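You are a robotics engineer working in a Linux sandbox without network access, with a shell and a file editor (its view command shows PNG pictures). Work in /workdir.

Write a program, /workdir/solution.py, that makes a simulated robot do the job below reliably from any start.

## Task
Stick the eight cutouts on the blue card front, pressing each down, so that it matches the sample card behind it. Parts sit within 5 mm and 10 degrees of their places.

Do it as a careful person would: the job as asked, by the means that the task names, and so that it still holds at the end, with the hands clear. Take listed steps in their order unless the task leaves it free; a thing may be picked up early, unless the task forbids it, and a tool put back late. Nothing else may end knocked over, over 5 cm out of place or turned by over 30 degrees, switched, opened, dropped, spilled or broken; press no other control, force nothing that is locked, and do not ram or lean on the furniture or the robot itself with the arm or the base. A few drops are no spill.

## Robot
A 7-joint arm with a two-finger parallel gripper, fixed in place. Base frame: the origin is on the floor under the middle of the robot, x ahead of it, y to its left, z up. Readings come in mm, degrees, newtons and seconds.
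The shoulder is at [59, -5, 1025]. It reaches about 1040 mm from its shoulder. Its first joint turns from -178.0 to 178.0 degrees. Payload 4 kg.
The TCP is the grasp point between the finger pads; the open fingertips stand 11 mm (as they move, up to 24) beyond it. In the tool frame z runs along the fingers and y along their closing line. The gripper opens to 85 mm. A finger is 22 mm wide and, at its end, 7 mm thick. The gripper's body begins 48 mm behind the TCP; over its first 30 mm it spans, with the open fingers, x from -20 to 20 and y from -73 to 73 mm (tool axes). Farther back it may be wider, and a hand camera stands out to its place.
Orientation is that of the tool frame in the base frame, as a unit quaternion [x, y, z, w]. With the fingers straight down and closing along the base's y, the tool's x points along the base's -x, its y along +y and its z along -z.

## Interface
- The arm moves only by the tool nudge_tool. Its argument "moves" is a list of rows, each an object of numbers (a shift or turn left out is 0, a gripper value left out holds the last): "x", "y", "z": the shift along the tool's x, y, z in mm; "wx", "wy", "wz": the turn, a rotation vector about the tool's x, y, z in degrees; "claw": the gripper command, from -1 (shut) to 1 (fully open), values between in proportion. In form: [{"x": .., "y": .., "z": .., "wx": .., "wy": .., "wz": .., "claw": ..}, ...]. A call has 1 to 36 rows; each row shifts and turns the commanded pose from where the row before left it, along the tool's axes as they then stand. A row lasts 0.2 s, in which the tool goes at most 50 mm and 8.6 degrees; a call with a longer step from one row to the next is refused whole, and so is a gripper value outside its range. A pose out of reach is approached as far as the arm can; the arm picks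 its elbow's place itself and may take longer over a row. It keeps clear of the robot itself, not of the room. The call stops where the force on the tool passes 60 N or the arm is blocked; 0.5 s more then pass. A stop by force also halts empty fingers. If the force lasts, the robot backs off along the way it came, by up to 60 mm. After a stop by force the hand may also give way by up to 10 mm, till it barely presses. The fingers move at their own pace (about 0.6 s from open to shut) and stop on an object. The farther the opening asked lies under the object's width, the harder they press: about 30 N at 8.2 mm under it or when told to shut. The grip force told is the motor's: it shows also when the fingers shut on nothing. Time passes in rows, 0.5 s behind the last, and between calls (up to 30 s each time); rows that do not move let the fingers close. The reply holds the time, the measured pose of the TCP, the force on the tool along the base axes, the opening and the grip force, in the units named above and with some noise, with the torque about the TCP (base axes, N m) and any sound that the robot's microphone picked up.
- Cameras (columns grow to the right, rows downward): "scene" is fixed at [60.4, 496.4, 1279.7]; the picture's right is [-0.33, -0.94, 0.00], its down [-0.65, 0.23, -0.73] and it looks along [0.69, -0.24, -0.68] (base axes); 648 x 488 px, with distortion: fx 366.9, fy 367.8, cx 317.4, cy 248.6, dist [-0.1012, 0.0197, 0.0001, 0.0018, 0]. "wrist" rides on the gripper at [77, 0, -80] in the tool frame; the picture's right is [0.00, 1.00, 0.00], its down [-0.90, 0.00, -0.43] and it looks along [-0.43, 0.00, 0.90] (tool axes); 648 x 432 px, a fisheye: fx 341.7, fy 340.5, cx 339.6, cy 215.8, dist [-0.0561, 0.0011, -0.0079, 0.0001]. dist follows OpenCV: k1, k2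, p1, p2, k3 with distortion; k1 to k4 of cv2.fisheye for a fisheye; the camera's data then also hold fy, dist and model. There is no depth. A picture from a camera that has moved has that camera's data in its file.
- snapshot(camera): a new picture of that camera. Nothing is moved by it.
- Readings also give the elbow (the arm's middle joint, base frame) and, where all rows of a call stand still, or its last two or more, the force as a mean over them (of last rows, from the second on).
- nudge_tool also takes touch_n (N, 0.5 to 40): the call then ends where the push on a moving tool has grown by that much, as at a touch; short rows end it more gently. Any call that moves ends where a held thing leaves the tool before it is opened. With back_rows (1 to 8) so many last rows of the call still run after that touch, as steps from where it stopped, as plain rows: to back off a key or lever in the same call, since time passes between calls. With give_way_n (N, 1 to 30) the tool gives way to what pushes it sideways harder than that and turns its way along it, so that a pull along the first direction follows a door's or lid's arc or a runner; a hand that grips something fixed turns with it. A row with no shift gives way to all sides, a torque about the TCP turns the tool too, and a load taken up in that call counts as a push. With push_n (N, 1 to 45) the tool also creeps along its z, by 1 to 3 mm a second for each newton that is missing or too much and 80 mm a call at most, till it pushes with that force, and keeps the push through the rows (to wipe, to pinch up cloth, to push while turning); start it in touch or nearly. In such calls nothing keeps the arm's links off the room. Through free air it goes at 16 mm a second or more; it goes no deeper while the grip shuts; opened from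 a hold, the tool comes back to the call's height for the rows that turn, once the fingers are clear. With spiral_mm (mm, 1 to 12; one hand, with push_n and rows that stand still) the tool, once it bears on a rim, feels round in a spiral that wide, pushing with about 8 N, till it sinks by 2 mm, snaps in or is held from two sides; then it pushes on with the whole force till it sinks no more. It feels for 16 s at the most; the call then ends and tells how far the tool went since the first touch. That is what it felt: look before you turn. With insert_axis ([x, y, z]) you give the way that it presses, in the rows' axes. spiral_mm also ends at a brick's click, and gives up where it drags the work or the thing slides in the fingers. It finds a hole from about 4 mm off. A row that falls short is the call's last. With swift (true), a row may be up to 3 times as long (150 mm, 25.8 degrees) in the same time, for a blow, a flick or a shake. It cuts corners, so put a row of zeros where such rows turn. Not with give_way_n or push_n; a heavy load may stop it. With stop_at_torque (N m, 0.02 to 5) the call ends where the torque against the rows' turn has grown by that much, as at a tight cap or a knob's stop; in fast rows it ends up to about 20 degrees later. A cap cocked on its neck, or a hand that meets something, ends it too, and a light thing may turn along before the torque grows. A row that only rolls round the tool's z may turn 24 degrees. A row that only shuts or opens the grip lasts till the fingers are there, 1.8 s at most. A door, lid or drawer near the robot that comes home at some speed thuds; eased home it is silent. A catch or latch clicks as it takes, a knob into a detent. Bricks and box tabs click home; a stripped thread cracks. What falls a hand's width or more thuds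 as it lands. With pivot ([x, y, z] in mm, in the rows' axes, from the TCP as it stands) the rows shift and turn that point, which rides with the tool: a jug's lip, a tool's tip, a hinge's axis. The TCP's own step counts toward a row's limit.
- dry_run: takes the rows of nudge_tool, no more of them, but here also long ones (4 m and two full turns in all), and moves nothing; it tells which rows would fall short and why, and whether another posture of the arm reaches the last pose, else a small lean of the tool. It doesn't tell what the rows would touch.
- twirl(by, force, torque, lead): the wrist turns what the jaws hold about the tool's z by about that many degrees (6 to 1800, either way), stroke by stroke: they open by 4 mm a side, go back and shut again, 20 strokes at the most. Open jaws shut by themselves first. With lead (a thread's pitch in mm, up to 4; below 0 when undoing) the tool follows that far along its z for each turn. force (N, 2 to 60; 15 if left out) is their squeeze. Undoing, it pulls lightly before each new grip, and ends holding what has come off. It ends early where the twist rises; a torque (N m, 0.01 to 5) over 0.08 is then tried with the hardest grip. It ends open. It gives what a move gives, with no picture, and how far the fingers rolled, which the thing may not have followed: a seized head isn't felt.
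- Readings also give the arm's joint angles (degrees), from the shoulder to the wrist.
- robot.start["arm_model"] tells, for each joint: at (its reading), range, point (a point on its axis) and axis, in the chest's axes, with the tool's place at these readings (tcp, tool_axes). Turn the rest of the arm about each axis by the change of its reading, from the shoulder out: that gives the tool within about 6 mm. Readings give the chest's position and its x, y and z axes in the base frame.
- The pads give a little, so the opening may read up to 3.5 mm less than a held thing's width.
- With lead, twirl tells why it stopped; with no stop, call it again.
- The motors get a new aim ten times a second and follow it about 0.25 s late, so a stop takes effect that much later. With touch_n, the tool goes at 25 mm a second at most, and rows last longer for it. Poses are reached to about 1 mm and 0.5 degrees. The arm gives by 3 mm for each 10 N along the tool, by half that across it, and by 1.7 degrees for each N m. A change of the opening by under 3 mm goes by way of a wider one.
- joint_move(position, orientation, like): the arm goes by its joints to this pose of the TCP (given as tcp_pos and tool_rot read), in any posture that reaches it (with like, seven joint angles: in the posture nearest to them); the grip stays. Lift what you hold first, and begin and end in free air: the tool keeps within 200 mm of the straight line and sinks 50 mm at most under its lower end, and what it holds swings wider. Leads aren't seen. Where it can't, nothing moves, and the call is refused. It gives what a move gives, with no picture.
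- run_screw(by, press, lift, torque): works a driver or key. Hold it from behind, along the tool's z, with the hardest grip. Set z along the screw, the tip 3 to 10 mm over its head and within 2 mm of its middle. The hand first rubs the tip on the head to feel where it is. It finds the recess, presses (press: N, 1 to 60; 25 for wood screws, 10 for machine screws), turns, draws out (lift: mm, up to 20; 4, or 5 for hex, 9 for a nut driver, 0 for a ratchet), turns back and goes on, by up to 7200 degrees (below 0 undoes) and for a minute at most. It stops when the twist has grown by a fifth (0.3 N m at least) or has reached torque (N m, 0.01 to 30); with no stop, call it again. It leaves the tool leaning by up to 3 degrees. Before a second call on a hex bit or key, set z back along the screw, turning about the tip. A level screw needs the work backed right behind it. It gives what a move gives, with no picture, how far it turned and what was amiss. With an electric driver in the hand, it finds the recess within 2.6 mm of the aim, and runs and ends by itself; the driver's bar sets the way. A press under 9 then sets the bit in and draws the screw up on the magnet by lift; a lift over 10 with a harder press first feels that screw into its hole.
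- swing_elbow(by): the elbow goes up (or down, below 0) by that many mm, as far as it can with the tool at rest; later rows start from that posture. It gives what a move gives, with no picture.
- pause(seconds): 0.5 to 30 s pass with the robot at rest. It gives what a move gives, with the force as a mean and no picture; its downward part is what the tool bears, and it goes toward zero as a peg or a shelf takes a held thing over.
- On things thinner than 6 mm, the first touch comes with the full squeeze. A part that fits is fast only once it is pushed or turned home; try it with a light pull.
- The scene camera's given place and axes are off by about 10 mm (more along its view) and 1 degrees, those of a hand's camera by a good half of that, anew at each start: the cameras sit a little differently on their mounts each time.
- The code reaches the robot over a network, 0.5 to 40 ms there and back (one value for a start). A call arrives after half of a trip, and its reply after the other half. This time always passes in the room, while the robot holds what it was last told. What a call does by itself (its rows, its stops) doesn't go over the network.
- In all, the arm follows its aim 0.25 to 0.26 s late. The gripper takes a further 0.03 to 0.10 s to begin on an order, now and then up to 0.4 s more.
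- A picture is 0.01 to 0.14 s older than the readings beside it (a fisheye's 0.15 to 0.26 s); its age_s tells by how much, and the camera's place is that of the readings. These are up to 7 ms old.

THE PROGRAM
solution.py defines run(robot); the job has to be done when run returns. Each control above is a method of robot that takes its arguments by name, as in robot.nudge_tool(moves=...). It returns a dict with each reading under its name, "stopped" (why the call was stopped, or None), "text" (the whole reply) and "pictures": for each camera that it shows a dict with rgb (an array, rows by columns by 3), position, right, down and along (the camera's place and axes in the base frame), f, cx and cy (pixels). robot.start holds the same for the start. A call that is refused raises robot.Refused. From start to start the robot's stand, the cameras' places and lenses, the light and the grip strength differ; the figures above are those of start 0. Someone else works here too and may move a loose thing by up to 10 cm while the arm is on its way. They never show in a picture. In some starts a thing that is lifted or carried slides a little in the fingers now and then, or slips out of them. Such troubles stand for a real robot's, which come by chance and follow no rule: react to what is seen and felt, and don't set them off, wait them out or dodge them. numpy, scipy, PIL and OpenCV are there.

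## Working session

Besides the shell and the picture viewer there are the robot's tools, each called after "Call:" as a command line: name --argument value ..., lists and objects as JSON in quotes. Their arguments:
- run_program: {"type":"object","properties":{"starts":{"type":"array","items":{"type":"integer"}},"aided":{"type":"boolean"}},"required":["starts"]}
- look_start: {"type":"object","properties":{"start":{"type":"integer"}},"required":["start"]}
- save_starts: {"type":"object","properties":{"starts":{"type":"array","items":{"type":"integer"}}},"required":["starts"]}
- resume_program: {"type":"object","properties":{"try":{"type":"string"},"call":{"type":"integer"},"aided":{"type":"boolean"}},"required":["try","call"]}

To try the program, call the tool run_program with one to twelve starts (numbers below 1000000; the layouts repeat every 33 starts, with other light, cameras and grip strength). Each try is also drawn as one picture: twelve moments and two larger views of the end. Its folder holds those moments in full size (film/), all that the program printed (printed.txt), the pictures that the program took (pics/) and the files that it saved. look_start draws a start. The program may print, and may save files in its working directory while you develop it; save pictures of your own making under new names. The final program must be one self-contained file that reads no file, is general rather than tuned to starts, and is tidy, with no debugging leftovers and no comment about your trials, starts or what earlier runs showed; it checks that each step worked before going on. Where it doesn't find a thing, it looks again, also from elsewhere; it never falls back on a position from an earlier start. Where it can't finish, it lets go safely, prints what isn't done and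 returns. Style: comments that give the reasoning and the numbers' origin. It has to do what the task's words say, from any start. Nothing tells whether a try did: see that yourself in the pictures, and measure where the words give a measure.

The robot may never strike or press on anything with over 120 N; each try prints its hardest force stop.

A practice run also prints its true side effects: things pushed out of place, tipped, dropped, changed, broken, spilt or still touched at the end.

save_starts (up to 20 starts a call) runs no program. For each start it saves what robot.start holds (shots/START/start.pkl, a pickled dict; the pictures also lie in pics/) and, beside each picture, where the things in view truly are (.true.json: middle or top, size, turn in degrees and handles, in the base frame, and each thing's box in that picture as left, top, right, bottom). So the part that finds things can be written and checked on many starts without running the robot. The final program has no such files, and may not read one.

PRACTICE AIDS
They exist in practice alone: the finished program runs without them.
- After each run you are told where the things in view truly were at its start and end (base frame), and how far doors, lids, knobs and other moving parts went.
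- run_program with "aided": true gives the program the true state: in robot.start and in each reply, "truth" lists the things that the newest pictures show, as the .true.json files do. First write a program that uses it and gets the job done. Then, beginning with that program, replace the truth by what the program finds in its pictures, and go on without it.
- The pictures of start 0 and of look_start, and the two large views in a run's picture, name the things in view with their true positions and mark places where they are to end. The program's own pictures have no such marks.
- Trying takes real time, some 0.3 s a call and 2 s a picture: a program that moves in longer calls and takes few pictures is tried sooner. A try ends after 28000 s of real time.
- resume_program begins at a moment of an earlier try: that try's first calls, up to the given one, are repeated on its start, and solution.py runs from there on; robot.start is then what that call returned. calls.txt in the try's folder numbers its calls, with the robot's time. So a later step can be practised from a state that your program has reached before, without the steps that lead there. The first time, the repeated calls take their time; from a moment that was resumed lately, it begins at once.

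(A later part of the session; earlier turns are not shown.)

View /workdir/pics/m_scene0.png

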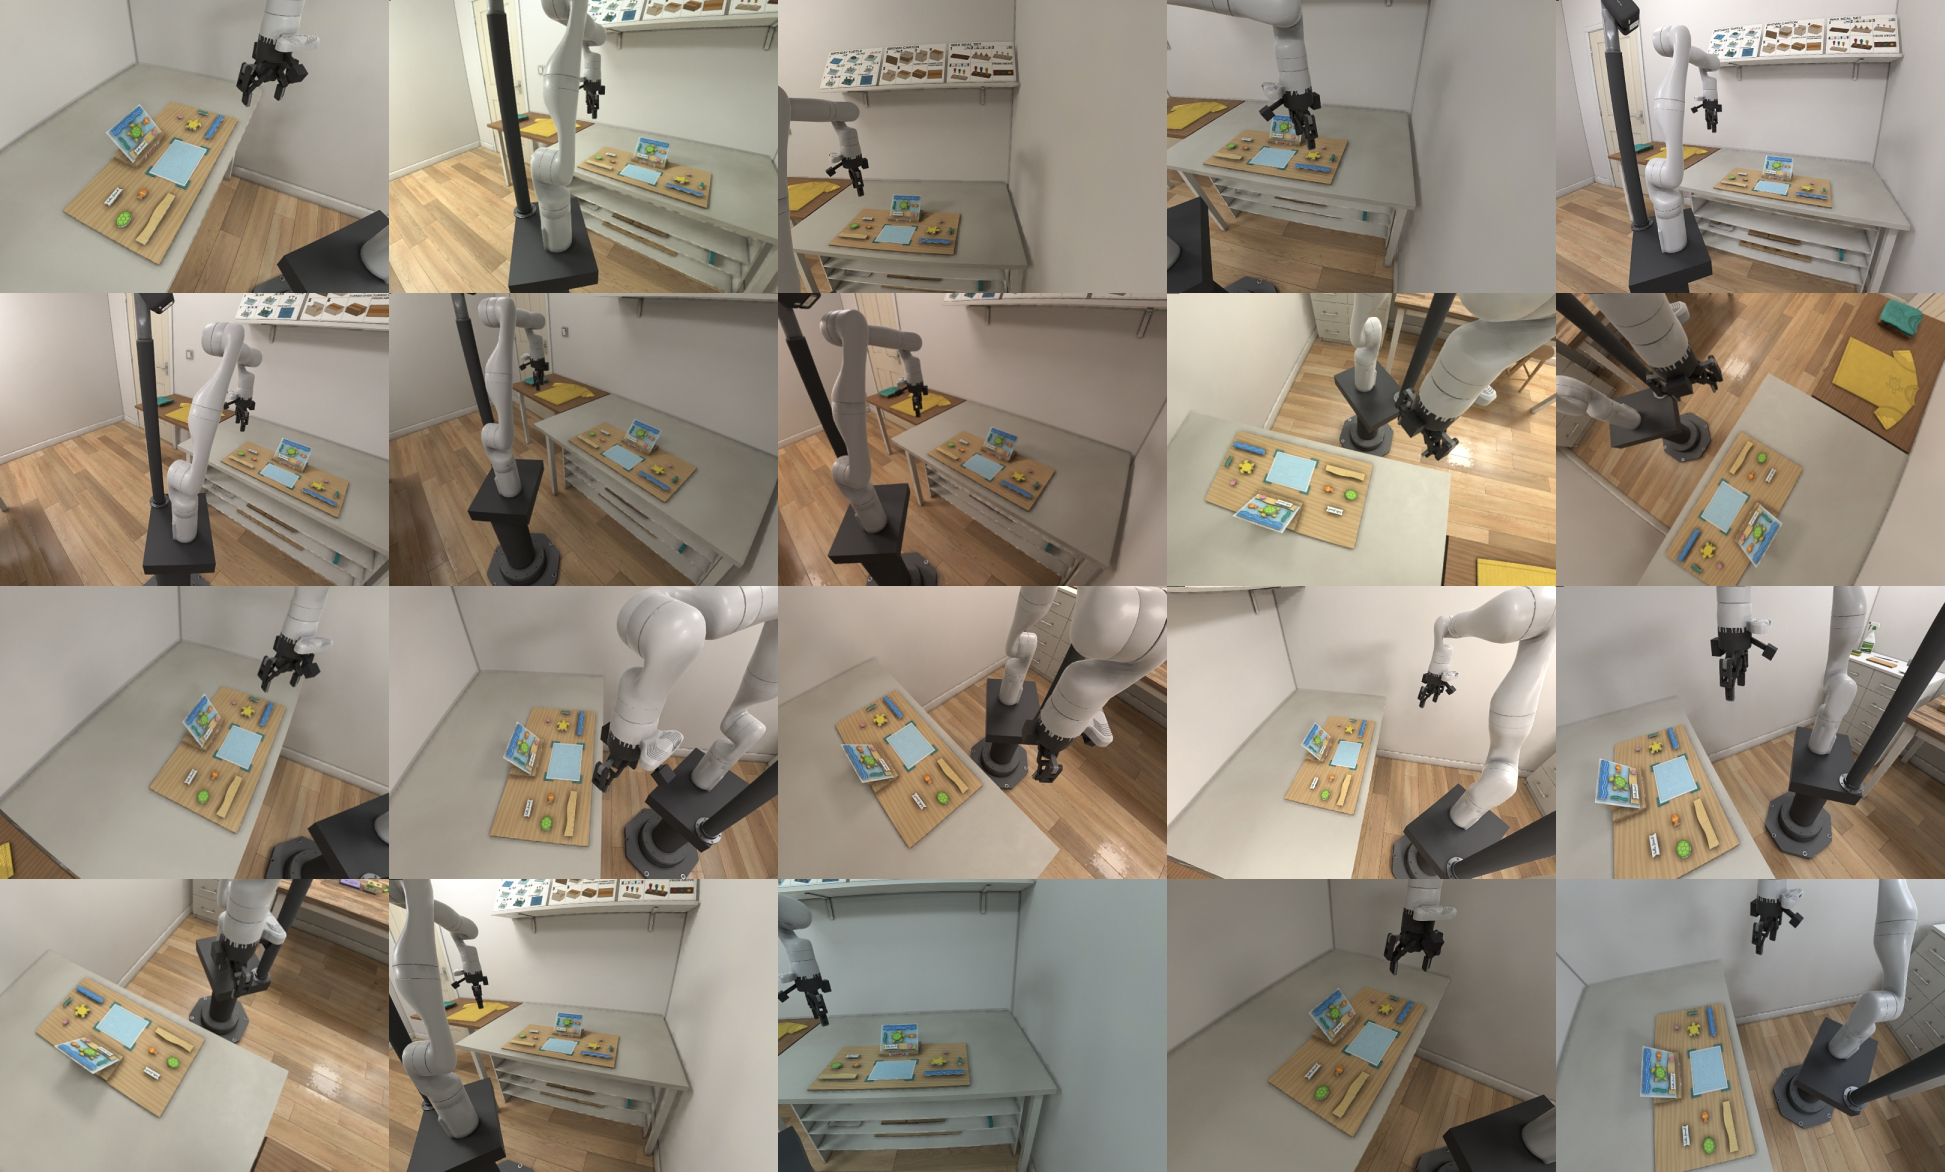

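View /workdir/pics/m_wrist0.png

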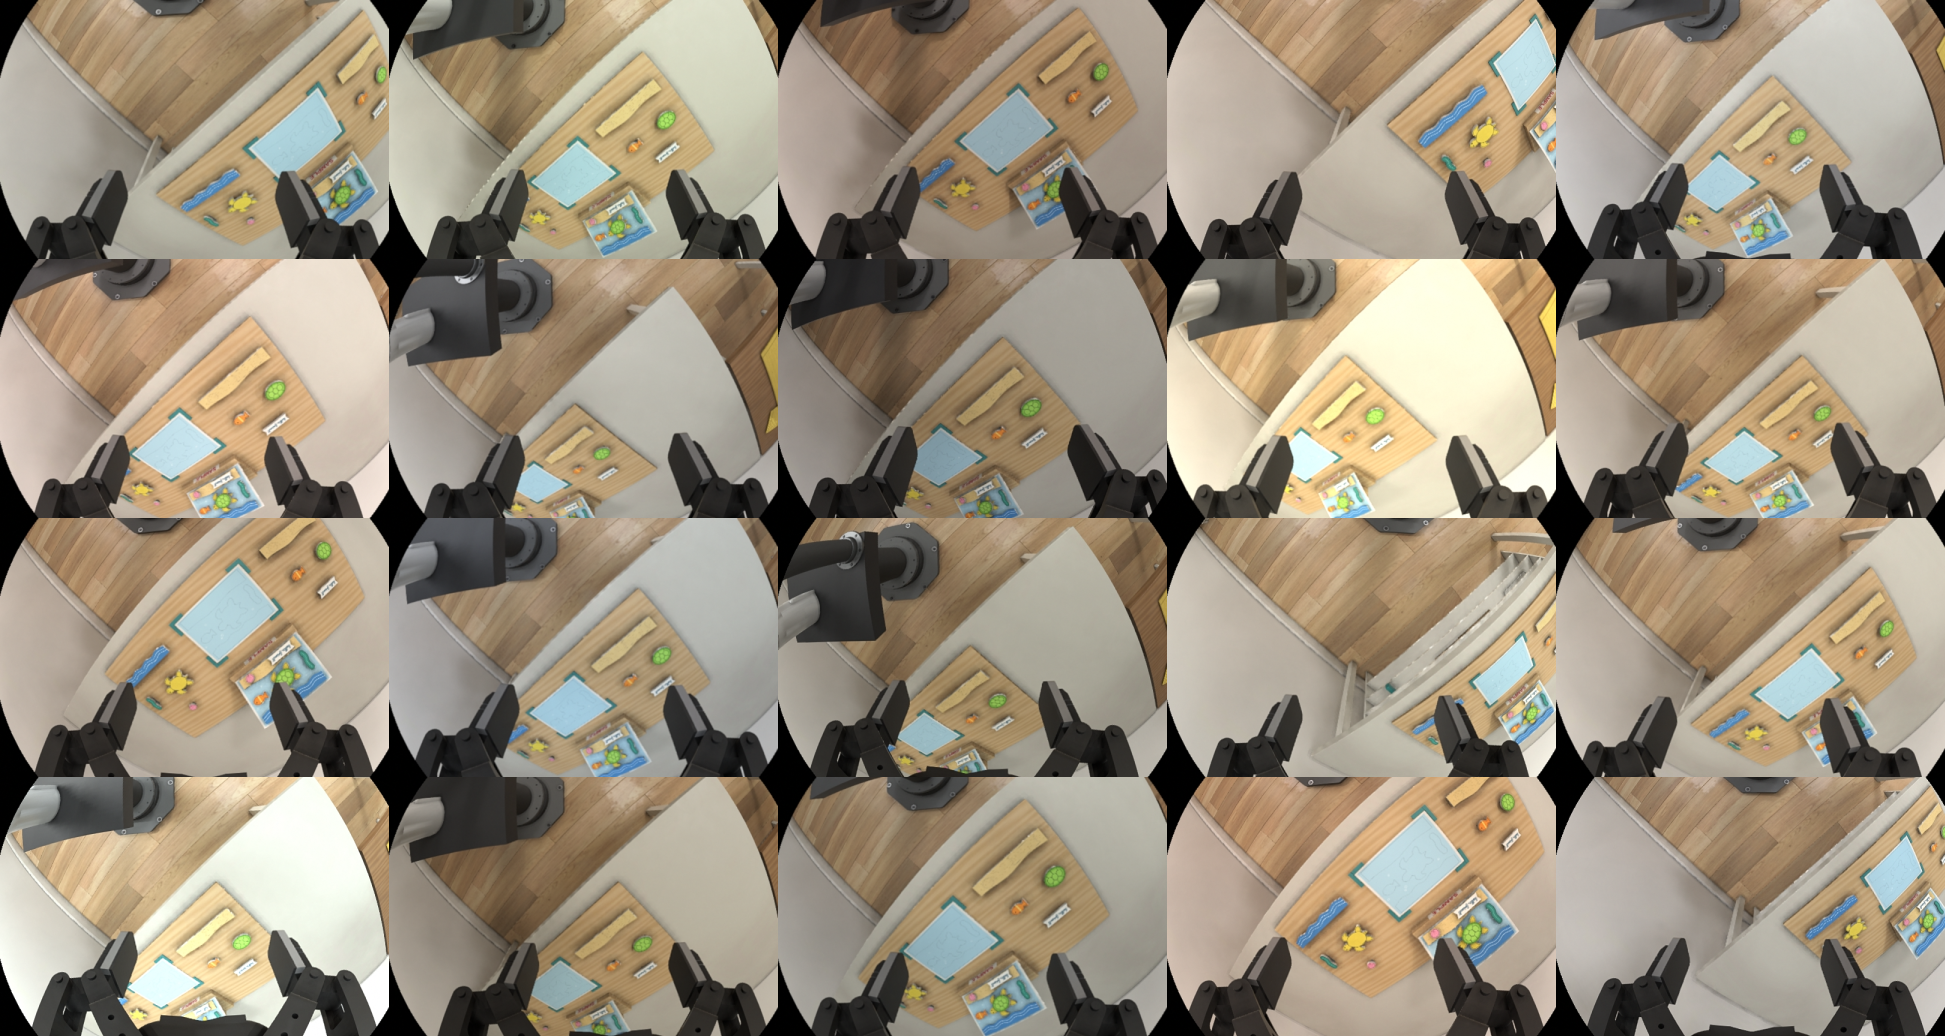

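```bash
cd /workdir; python3 - <<'E'
import cv2,numpy as np
a=cv2.imread('shots/2/pics/000_scene.png')[55:165,50:200]
b=cv2.imread('shots/4/pics/000_scene.png')[20:130,240:390]
cv2.imwrite('pics/poster.png',np.hstack([cv2.resize(x,None,fx=6,fy=6,interpolation=cv2.INTER_CUBIC) for x in (a,b)]))
E
```

```text
(no output)
```

View /workdir/pics/poster.png

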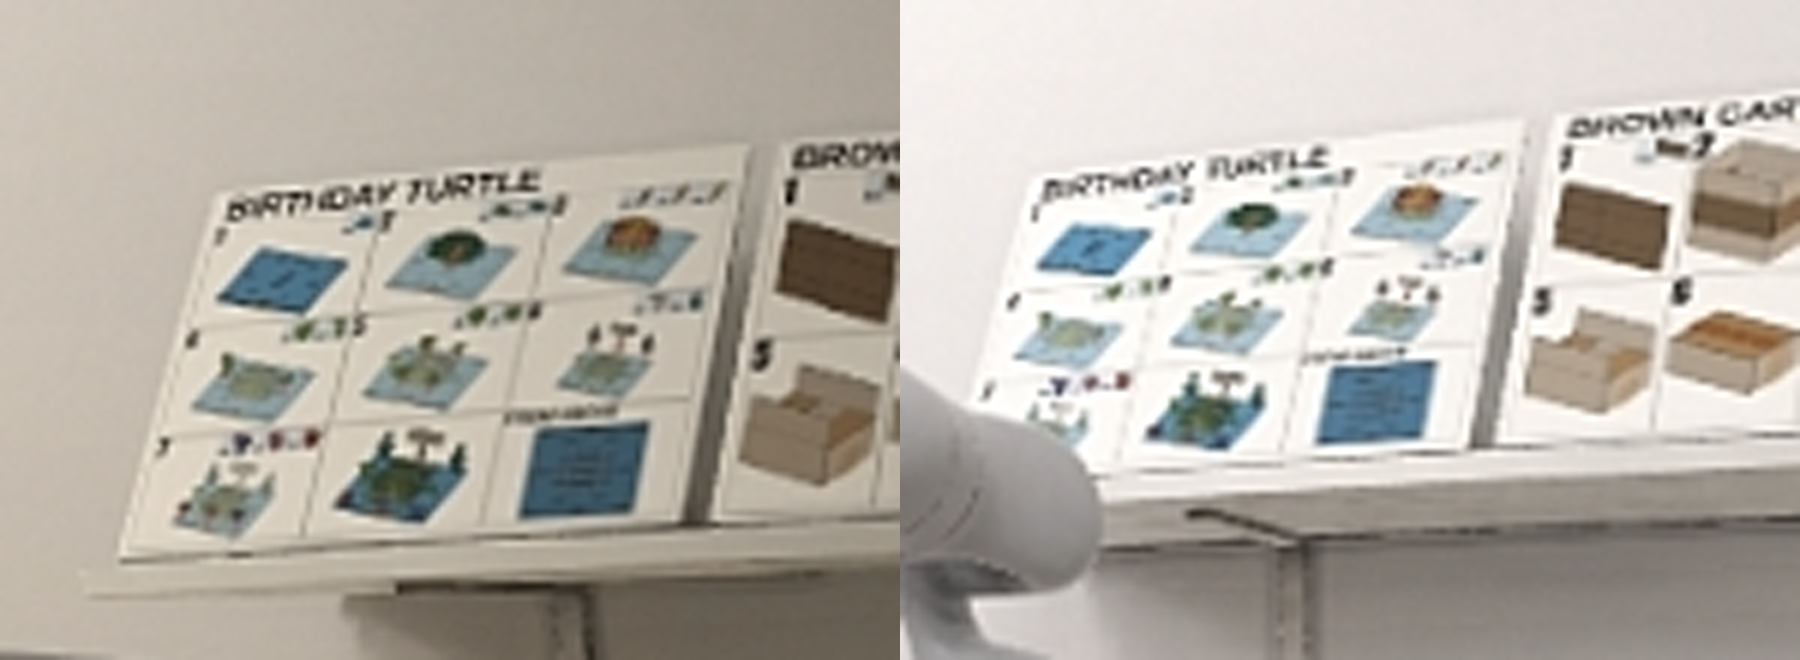

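```bash
cd /workdir; mkdir -p dev; cat > dev/base.py <<'E'
import numpy as np, cv2, pickle
from scipy.spatial.transform import Rotation as Rot

def down(yaw):
    """tool pointing down, tool -x along heading yaw (deg)"""
    c,s=np.cos(np.radians(yaw)),np.sin(np.radians(yaw))
    return np.array([[-c,-s,0],[-s,c,0],[0,0,-1.]])

class Arm:
    def __init__(s,robot):
        s.robot=robot; s.take(robot.start); s.claw=1.0; s.log=[]
    def take(s,r):
        s.r=r; s.p=np.array(r['tcp_pos'],float); s.R=Rot.from_quat(r['tool_rot']).as_matrix(); return r
    def rows(s,p,R,step=40.,turn=8.,p0=None,R0=None):
        p0=s.p if p0 is None else p0; R0=s.R if R0 is None else R0
        rv=Rot.from_matrix(R0.T@R).as_rotvec()
        n=int(max(1,np.ceil(np.linalg.norm(p-p0)/step),np.ceil(np.degrees(np.linalg.norm(rv))/turn)))
        out=[]
        for i in range(n):
            Ri=R0@Rot.from_rotvec(rv*i/n).as_matrix()
            d=Ri.T@(p-p0)/n; w=np.degrees(rv)/n
            out.append(dict(x=d[0],y=d[1],z=d[2],wx=w[0],wy=w[1],wz=w[2]))
        return [{k:float(v) for k,v in r.items()} for r in out]
    def go(s,p,R=None,claw=None,step=40.,still=0,**kw):
        R=s.R if R is None else R
        rows=s.rows(np.array(p,float),R,step)+[{'x':0.} for _ in range(still)]
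        if claw is not None: rows[0]['claw']=claw
        for i in range(0,len(rows),36):
            r=s.take(s.robot.nudge_tool(moves=rows[i:i+36],**kw))
            if r['stopped']: break
        return r
    def snap(s,cam='wrist'):
        r=s.robot.snapshot(camera=cam); s.log.append(r); return r
    def save(s): pickle.dump(s.log,open('log.pkl','wb'))
E
cat dev/base.py > solution.py; cat >> solution.py <<'E'
def run(robot):
    a=Arm(robot)
    T={t['name']:t for t in robot.start['truth']}
    c=np.array(T['wave cutout']['centre'])+np.array(T['sand bank cutout']['centre']); c=c/2
    u=np.array([1,-1,0])/2**.5; v=np.array([1,1,0])/2**.5; z=np.array([0,0,1.])
    c=c+45*v; c[2]=751
    def look(cam,yaw,tilt):
        R=down(yaw)@Rot.from_euler('y',tilt,degrees=True).as_matrix()
        p=cam-R@np.array([77,0,-80.])
        r=a.go(p,R,still=2)
        print(np.round(p,1),r['text'],list(r['pictures']))
        r=a.snap(); print(r.keys())
    look(c+330*z-30*v,45,25)
    look(c+200*z,45,25)
    look(c+150*z,45,25)
    look(c+200*z+10*v,45,-15)
    look(c+160*z+40*v,45,-20)
    look(c+250*z+10*v,45,0)
    look(c+250*z-215*u+10*v,45,25)
    look(c+170*z-215*u+20*v,45,25)
    look(c+150*z-215*u-80*v,45,0)
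    look(c+250*z-215*u+10*v,45,25)
    look(c+250*z+215*u+10*v,45,25)
    look(c+170*z+225*u+20*v,45,25)
    look(c+150*z+225*u-80*v,45,0)
    a.snap('scene')
    a.save()
E
```

```text
(no output)
```

Call:
run_program --starts '[0]' --aided true

```text
start 0: the program ran to its end; ended at 22 s after 27 calls; force stops 0; side effects: none; picture: runs/004_start0/film.png
truly, at the start (base frame, mm): sand bank cutout middle [361.0, 481.0, 759.0], turned -45.0 degrees; wave cutout middle [665.0, 177.0, 759.0], turned -45.0 degrees; turtle body cutout middle [703.0, 251.0, 759.0], turned -45.0 degrees; seaweed cutout middle [767.0, 187.0, 759.0], turned -45.0 degrees; fish cutout middle [445.0, 502.0, 759.0], turned -45.0 degrees; turtle shell cutout middle [382.0, 566.0, 759.0], turned -45.0 degrees; greeting cutout middle [463.0, 583.0, 759.0], turned -45.0 degrees; seashell cutout middle [774.0, 286.0, 759.0], turned -45.0 degrees; blue card front middle [544.0, 361.0, 750.0], turned -45.0 degrees; card project board middle [580.0, 396.0, 748.0], turned -45.0 degrees; sample card middle [654.0, 470.0, 807.0], turned -45.0 degrees
truly, at the end (base frame, mm): sand bank cutout middle [361.0, 481.0, 759.0], turned -45.0 degrees; wave cutout middle [665.0, 177.0, 759.0], turned -45.0 degrees; turtle body cutout middle [703.0, 251.0, 759.0], turned -45.0 degrees; seaweed cutout middle [767.0, 187.0, 759.0], turned -45.0 degrees; fish cutout middle [445.0, 502.0, 759.0], turned -45.0 degrees; turtle shell cutout middle [382.0, 566.0, 759.0], turned -45.0 degrees; greeting cutout middle [463.0, 583.0, 759.0], turned -45.0 degrees; seashell cutout middle [774.0, 286.0, 759.0], turned -45.0 degrees; blue card front middle [544.0, 361.0, 750.0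], turned -45.0 degrees; card project board middle [580.0, 396.0, 748.0], turned -45.0 degrees; sample card middle [654.0, 470.0, 807.0], turned -45.0 degrees
]
ft_force: [-0.2, -0.7, -1.2]
moment: [-0.07, -0.03, 0.03]
gripper_width: 85.3
finger_force: 0.1
joint angles: [54.8, 79.8, -90.0, 3.0, 85.7, 115.6, 166.2]
elbow: [307.4, 329.7, 1108.9]
out of reach, approached as far as the arm can: row 3 (row 3: joint 4, 6 at its end (1 is at the shoulder); short by 11.0 mm and 3.0 degrees)
joints allow a turn about the tool's z of: [340.0, -10.0]
chest position: [0.0, -0.0, 1024.9]
chest axes: [[1.0, 0.0, 0.0], [0.0, 1.0, 0.0], [0.0, 0.0, 1.0]] []
dict_keys(['stopped', 'text', 'taken', 'truth', 'pictures'])
[729.4 241.3 896. ] time: 18.7
tcp_pos: [455.7, 491.2, 872.9]
tool_rot: [-0.38, 0.913, -0.054, -0.136]
ft_force: [0.1, 0.0, -0.2]
moment: [-0.02, 0.03, -0.02]
gripper_width: 85.3
finger_force: 0.1
joint angles: [49.1, 79.6, -88.7, 4.9, 84.7, 116.8, 170.1]
elbow: [338.6, 304.2, 1108.8]
out of reach, approached as far as the arm can: row 2 (row 2: joint 4, 6 at its end (1 is at the shoulder); short by 18.0 mm and 1.0 degrees)
joints allow a turn about the tool's z of: [340.0, 0.0]
chest position: [0.0, -0.0, 1024.9]
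chest axes: [[1.0, 0.0, 0.0], [0.0, 1.0, 0.0], [0.0, 0.0, 1.0]] []
dict_keys(['stopped', 'text', 'taken', 'truth', 'pictures'])
[743.5 241.3 816. ] time: 19.5
tcp_pos: [467.0, 480.5, 870.7]
tool_rot: [-0.38, 0.913, -0.058, -0.139]
ft_force: [0.2, -0.1, -0.2]
moment: [0.05, 0.0, 0.02]
gripper_width: 85.3
finger_force: 0.1
joint angles: [49.3, 79.9, -87.6, 1.6, 85.4, 117.2, 173.6]
elbow: [337.5, 305.2, 1104.1]
out of reach, approached as far as the arm can: row 1 (row 1: joint 4, 6, 7 at its end (1 is at the shoulder); short by 23.0 mm and 1.0 degrees)
joints allow a turn about the tool's z of: [340.0, 0.0]
chest position: [0.0, -0.0, 1024.9]
chest axes: [[1.0, 0.0, 0.0], [0.0, 1.0, 0.0], [0.0, 0.0, 1.0]] []
dict_keys(['stopped', 'text', 'taken', 'truth', 'pictures'])
[701.8 199.6 821. ] time: 22.1
tcp_pos: [670.3, 236.7, 826.2]
tool_rot: [-0.379, 0.925, -0.006, -0.018]
ft_force: [0.0, -0.1, -1.3]
moment: [-0.04, -0.01, 0.0]
gripper_width: 85.3
finger_force: 0.1
joint angles: [3.2, 83.7, -97.3, 45.6, 90.3, 101.8, 175.4]
elbow: [477.9, 12.4, 1076.4]
out of reach, approached as far as the arm can: row 9 (row 9: joint 7 at its end (1 is at the shoulder); short by 12.0 mm and 1.0 degrees)
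joints allow a turn about the tool's z of: [350.0, 0.0]
chest position: [0.0, -0.0, 1024.9]
chest axes: [[1.0, -0.0001, 0.0], [0.0001, 1.0, 0.0], [0.0, 0.0, 1.0]] []
dict_keys(['stopped', 'text', 'taken', 'truth', 'pictures'])
```

```bash
cd /workdir; ls runs/004_start0 runs/004_start0/pics; grep -E "^\[|tcp_pos|out of|joint angles" runs/004_start0/printed.txt; cat runs/004_start0/calls.txt | head -30; cat runs/004_start0/pics/002_wrist.json
```

```text
runs/004_start0:
calls.txt
film
film.png
log.pkl
pics
printed.txt
solution.py

runs/004_start0/pics:
000_scene.json
000_scene.png
000_wrist.json
000_wrist.png
002_wrist.json
002_wrist.png
004_wrist.json
004_wrist.png
006_wrist.json
006_wrist.png
009_wrist.json
009_wrist.png
011_wrist.json
011_wrist.png
013_wrist.json
013_wrist.png
016_wrist.json
016_wrist.png
018_wrist.json
018_wrist.png
020_wrist.json
020_wrist.png
023_wrist.json
023_wrist.png
025_wrist.json
025_wrist.png
027_wrist.json
027_wrist.png
029_wrist.json
029_wrist.png
030_scene.json
030_scene.png
[549. 365. 976.] time: 2.5
tcp_pos: [526.6, 327.3, 980.8]
joint angles: [31.6, 61.1, -23.7, 23.4, 20.6, 117.2, 175.2]
out of reach, approached as far as the arm can: row 6 (row 6: joint 6, 7 at its end (1 is at the shoulder); short by 12.0 mm and 3.0 degrees)
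[570.3 386.3 846. ] time: 3.4
tcp_pos: [530.9, 333.9, 962.9]
joint angles: [31.8, 64.1, -28.9, 21.0, 25.8, 117.6, 175.3]
out of reach, approached as far as the arm can: row 1 (row 1: joint 6, 7 at its end (1 is at the shoulder); short by 19.0 mm and 1.0 degrees)
[570.3 386.3 796. ] time: 4.4
tcp_pos: [537.4, 343.3, 928.6]
joint angles: [31.7, 69.1, -39.7, 18.5, 36.4, 117.4, 175.2]
out of reach, approached as far as the arm can: row 2 (row 2: joint 6, 7 at its end (1 is at the shoulder); short by 36.0 mm and 2.0 degrees)
[619.1 435.1 893.7] time: 6.3
tcp_pos: [619.4, 434.4, 894.4]
joint angles: [20.7, 58.2, -44.1, 54.6, 40.1, 64.3, 167.8]
[643.6 459.6 862.2] time: 7.7
tcp_pos: [643.5, 459.4, 862.0]
joint angles: [21.2, 61.5, -42.9, 55.1, 42.6, 55.6, 166.7]
[606.3 422.3 921. ] time: 10.0
tcp_pos: [606.4, 422.6, 921.1]
joint angles: [29.2, 70.1, -65.3, 22.6, 60.3, 99.2, 175.1]
[425.3 545.4 896. ] time: 12.3
tcp_pos: [565.2, 449.1, 916.2]
joint angles: [37.8, 76.5, -105.3, 12.2, 101.8, 111.4, 174.9]
out of reach, approached as far as the arm can: row 2 (row 2: joint 7 at its end (1 is at the shoulder); short by 24.0 mm and 3.0 degrees)
[432.4 552.4 816. ] time: 13.0
tcp_pos: [550.6, 458.8, 905.1]
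joint angles: [40.0, 77.2, -104.3, 10.6, 101.4, 111.7, 174.4]
out of reach, approached as far as the arm can: row 1 (row 1: joint 7 at its end (1 is at the shoulder); short by 19.0 mm and 2.0 degrees)
[390.7 510.7 821. ] time: 15.3
tcp_pos: [389.2, 509.9, 822.5]
joint angles: [30.8, 83.6, -96.6, 64.5, 86.5, 98.9, 128.8]
[425.3 545.4 896. ] time: 17.4
tcp_pos: [411.8, 532.2, 869.4]
joint angles: [54.8, 79.8, -90.0, 3.0, 85.7, 115.6, 166.2]
out of reach, approached as far as the arm can: row 3 (row 3: joint 4, 6 at its end (1 is at the shoulder); short by 11.0 mm and 3.0 degrees)
[729.4 241.3 896. ] time: 18.7
tcp_pos: [455.7, 491.2, 872.9]
joint angles: [49.1, 79.6, -88.7, 4.9, 84.7, 116.8, 170.1]
out of reach, approached as far as the arm can: row 2 (row 2: joint 4, 6 at its end (1 is at the shoulder); short by 18.0 mm and 1.0 degrees)
[743.5 241.3 816. ] time: 19.5
tcp_pos: [467.0, 480.5, 870.7]
joint angles: [49.3, 79.9, -87.6, 1.6, 85.4, 117.2, 173.6]
out of reach, approached as far as the arm can: row 1 (row 1: joint 4, 6, 7 at its end (1 is at the shoulder); short by 23.0 mm and 1.0 degrees)
[701.8 199.6 821. ] time: 22.1
tcp_pos: [670.3, 236.7, 826.2]
joint angles: [3.2, 83.7, -97.3, 45.6, 90.3, 101.8, 175.4]
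out of reach, approached as far as the arm can: row 9 (row 9: joint 7 at its end (1 is at the shoulder); short by 12.0 mm and 1.0 degrees)
1 2.5 s nudge_tool
2 2.5 s snapshot
3 3.4 s nudge_tool
4 3.4 s snapshot
5 4.4 s nudge_tool
6 4.4 s snapshot
7 6.3 s nudge_tool
8 6.4 s snapshot
9 7.7 s nudge_tool
10 7.7 s snapshot
11 10.0 s nudge_tool
12 10.1 s snapshot
13 12.3 s nudge_tool
14 12.3 s snapshot
15 13.0 s nudge_tool
16 13.1 s snapshot
17 15.3 s nudge_tool
18 15.4 s snapshot
19 17.4 s nudge_tool
20 17.4 s snapshot
21 18.7 s nudge_tool
22 18.7 s snapshot
23 19.5 s nudge_tool
24 19.5 s snapshot
25 22.1 s nudge_tool
26 22.2 s snapshot
27 22.2 s snapshot
{"position": [489.3, 303.5, 1083.3], "right": [-0.592, 0.8056, -0.0263], "down": [0.8006, 0.5914, 0.0962], "along": [0.093, 0.0359, -0.9951], "f": 341.7, "cx": 339.6, "cy": 215.8, "fy": 340.5, "dist": [-0.0561, 0.0011, -0.0079, 0.0001], "model": "fisheye", "age_s": 0.236}
```

View /workdir/runs/004_start0/film.png

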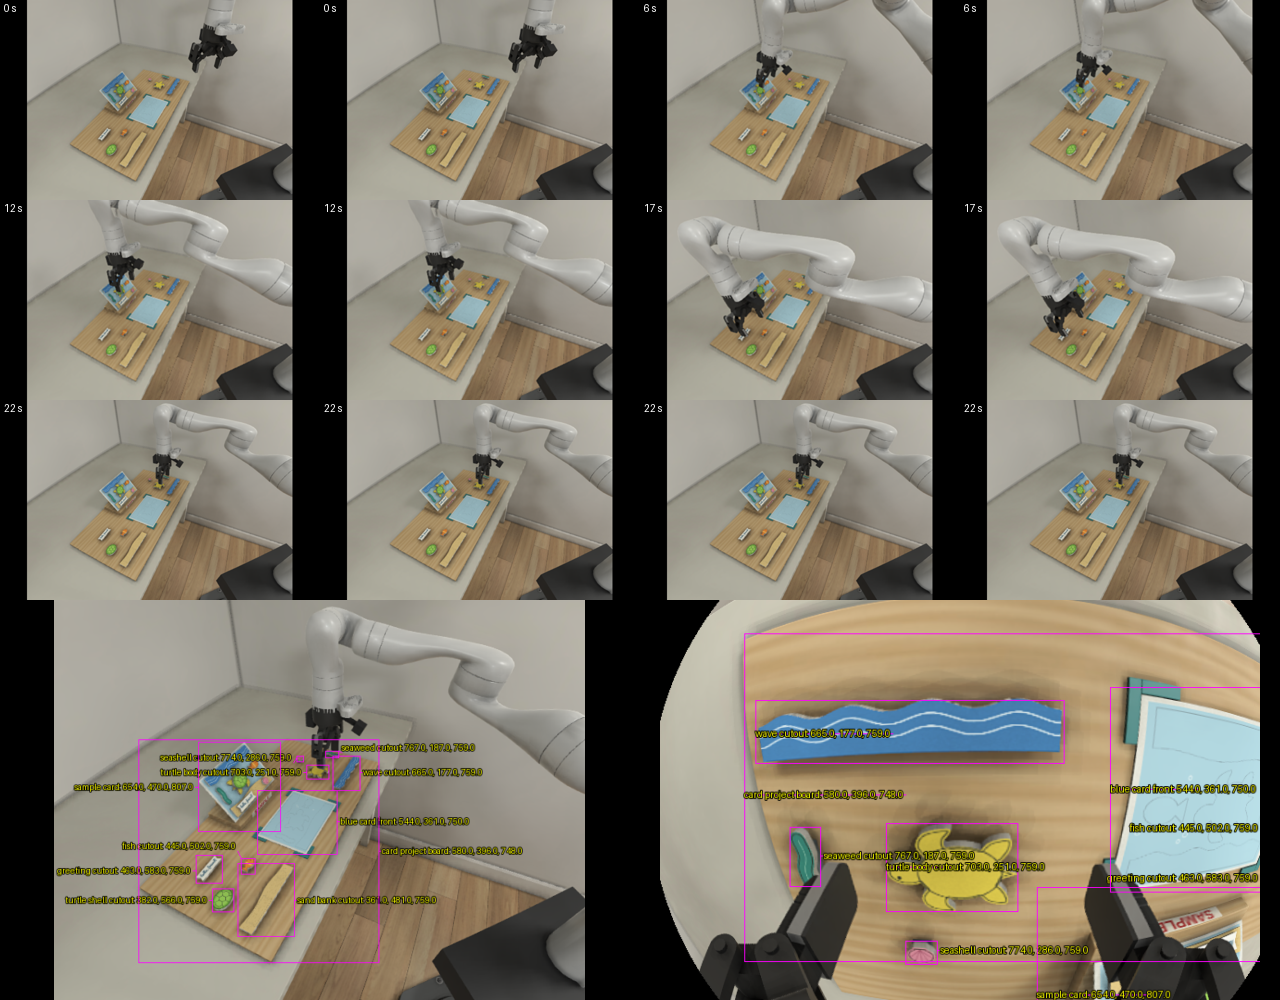

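```bash
cd /workdir; python3 - <<'E'
import cv2,numpy as np
f=lambda n: cv2.resize(cv2.imread(f'runs/004_start0/pics/{n:03d}_wrist.png'),None,fx=1.5,fy=1.5,interpolation=cv2.INTER_CUBIC)
cv2.imwrite('pics/a.png',np.vstack([np.hstack([f(6),f(11)]),np.hstack([f(20),f(29)])]))
E
```

```text
(no output)
```

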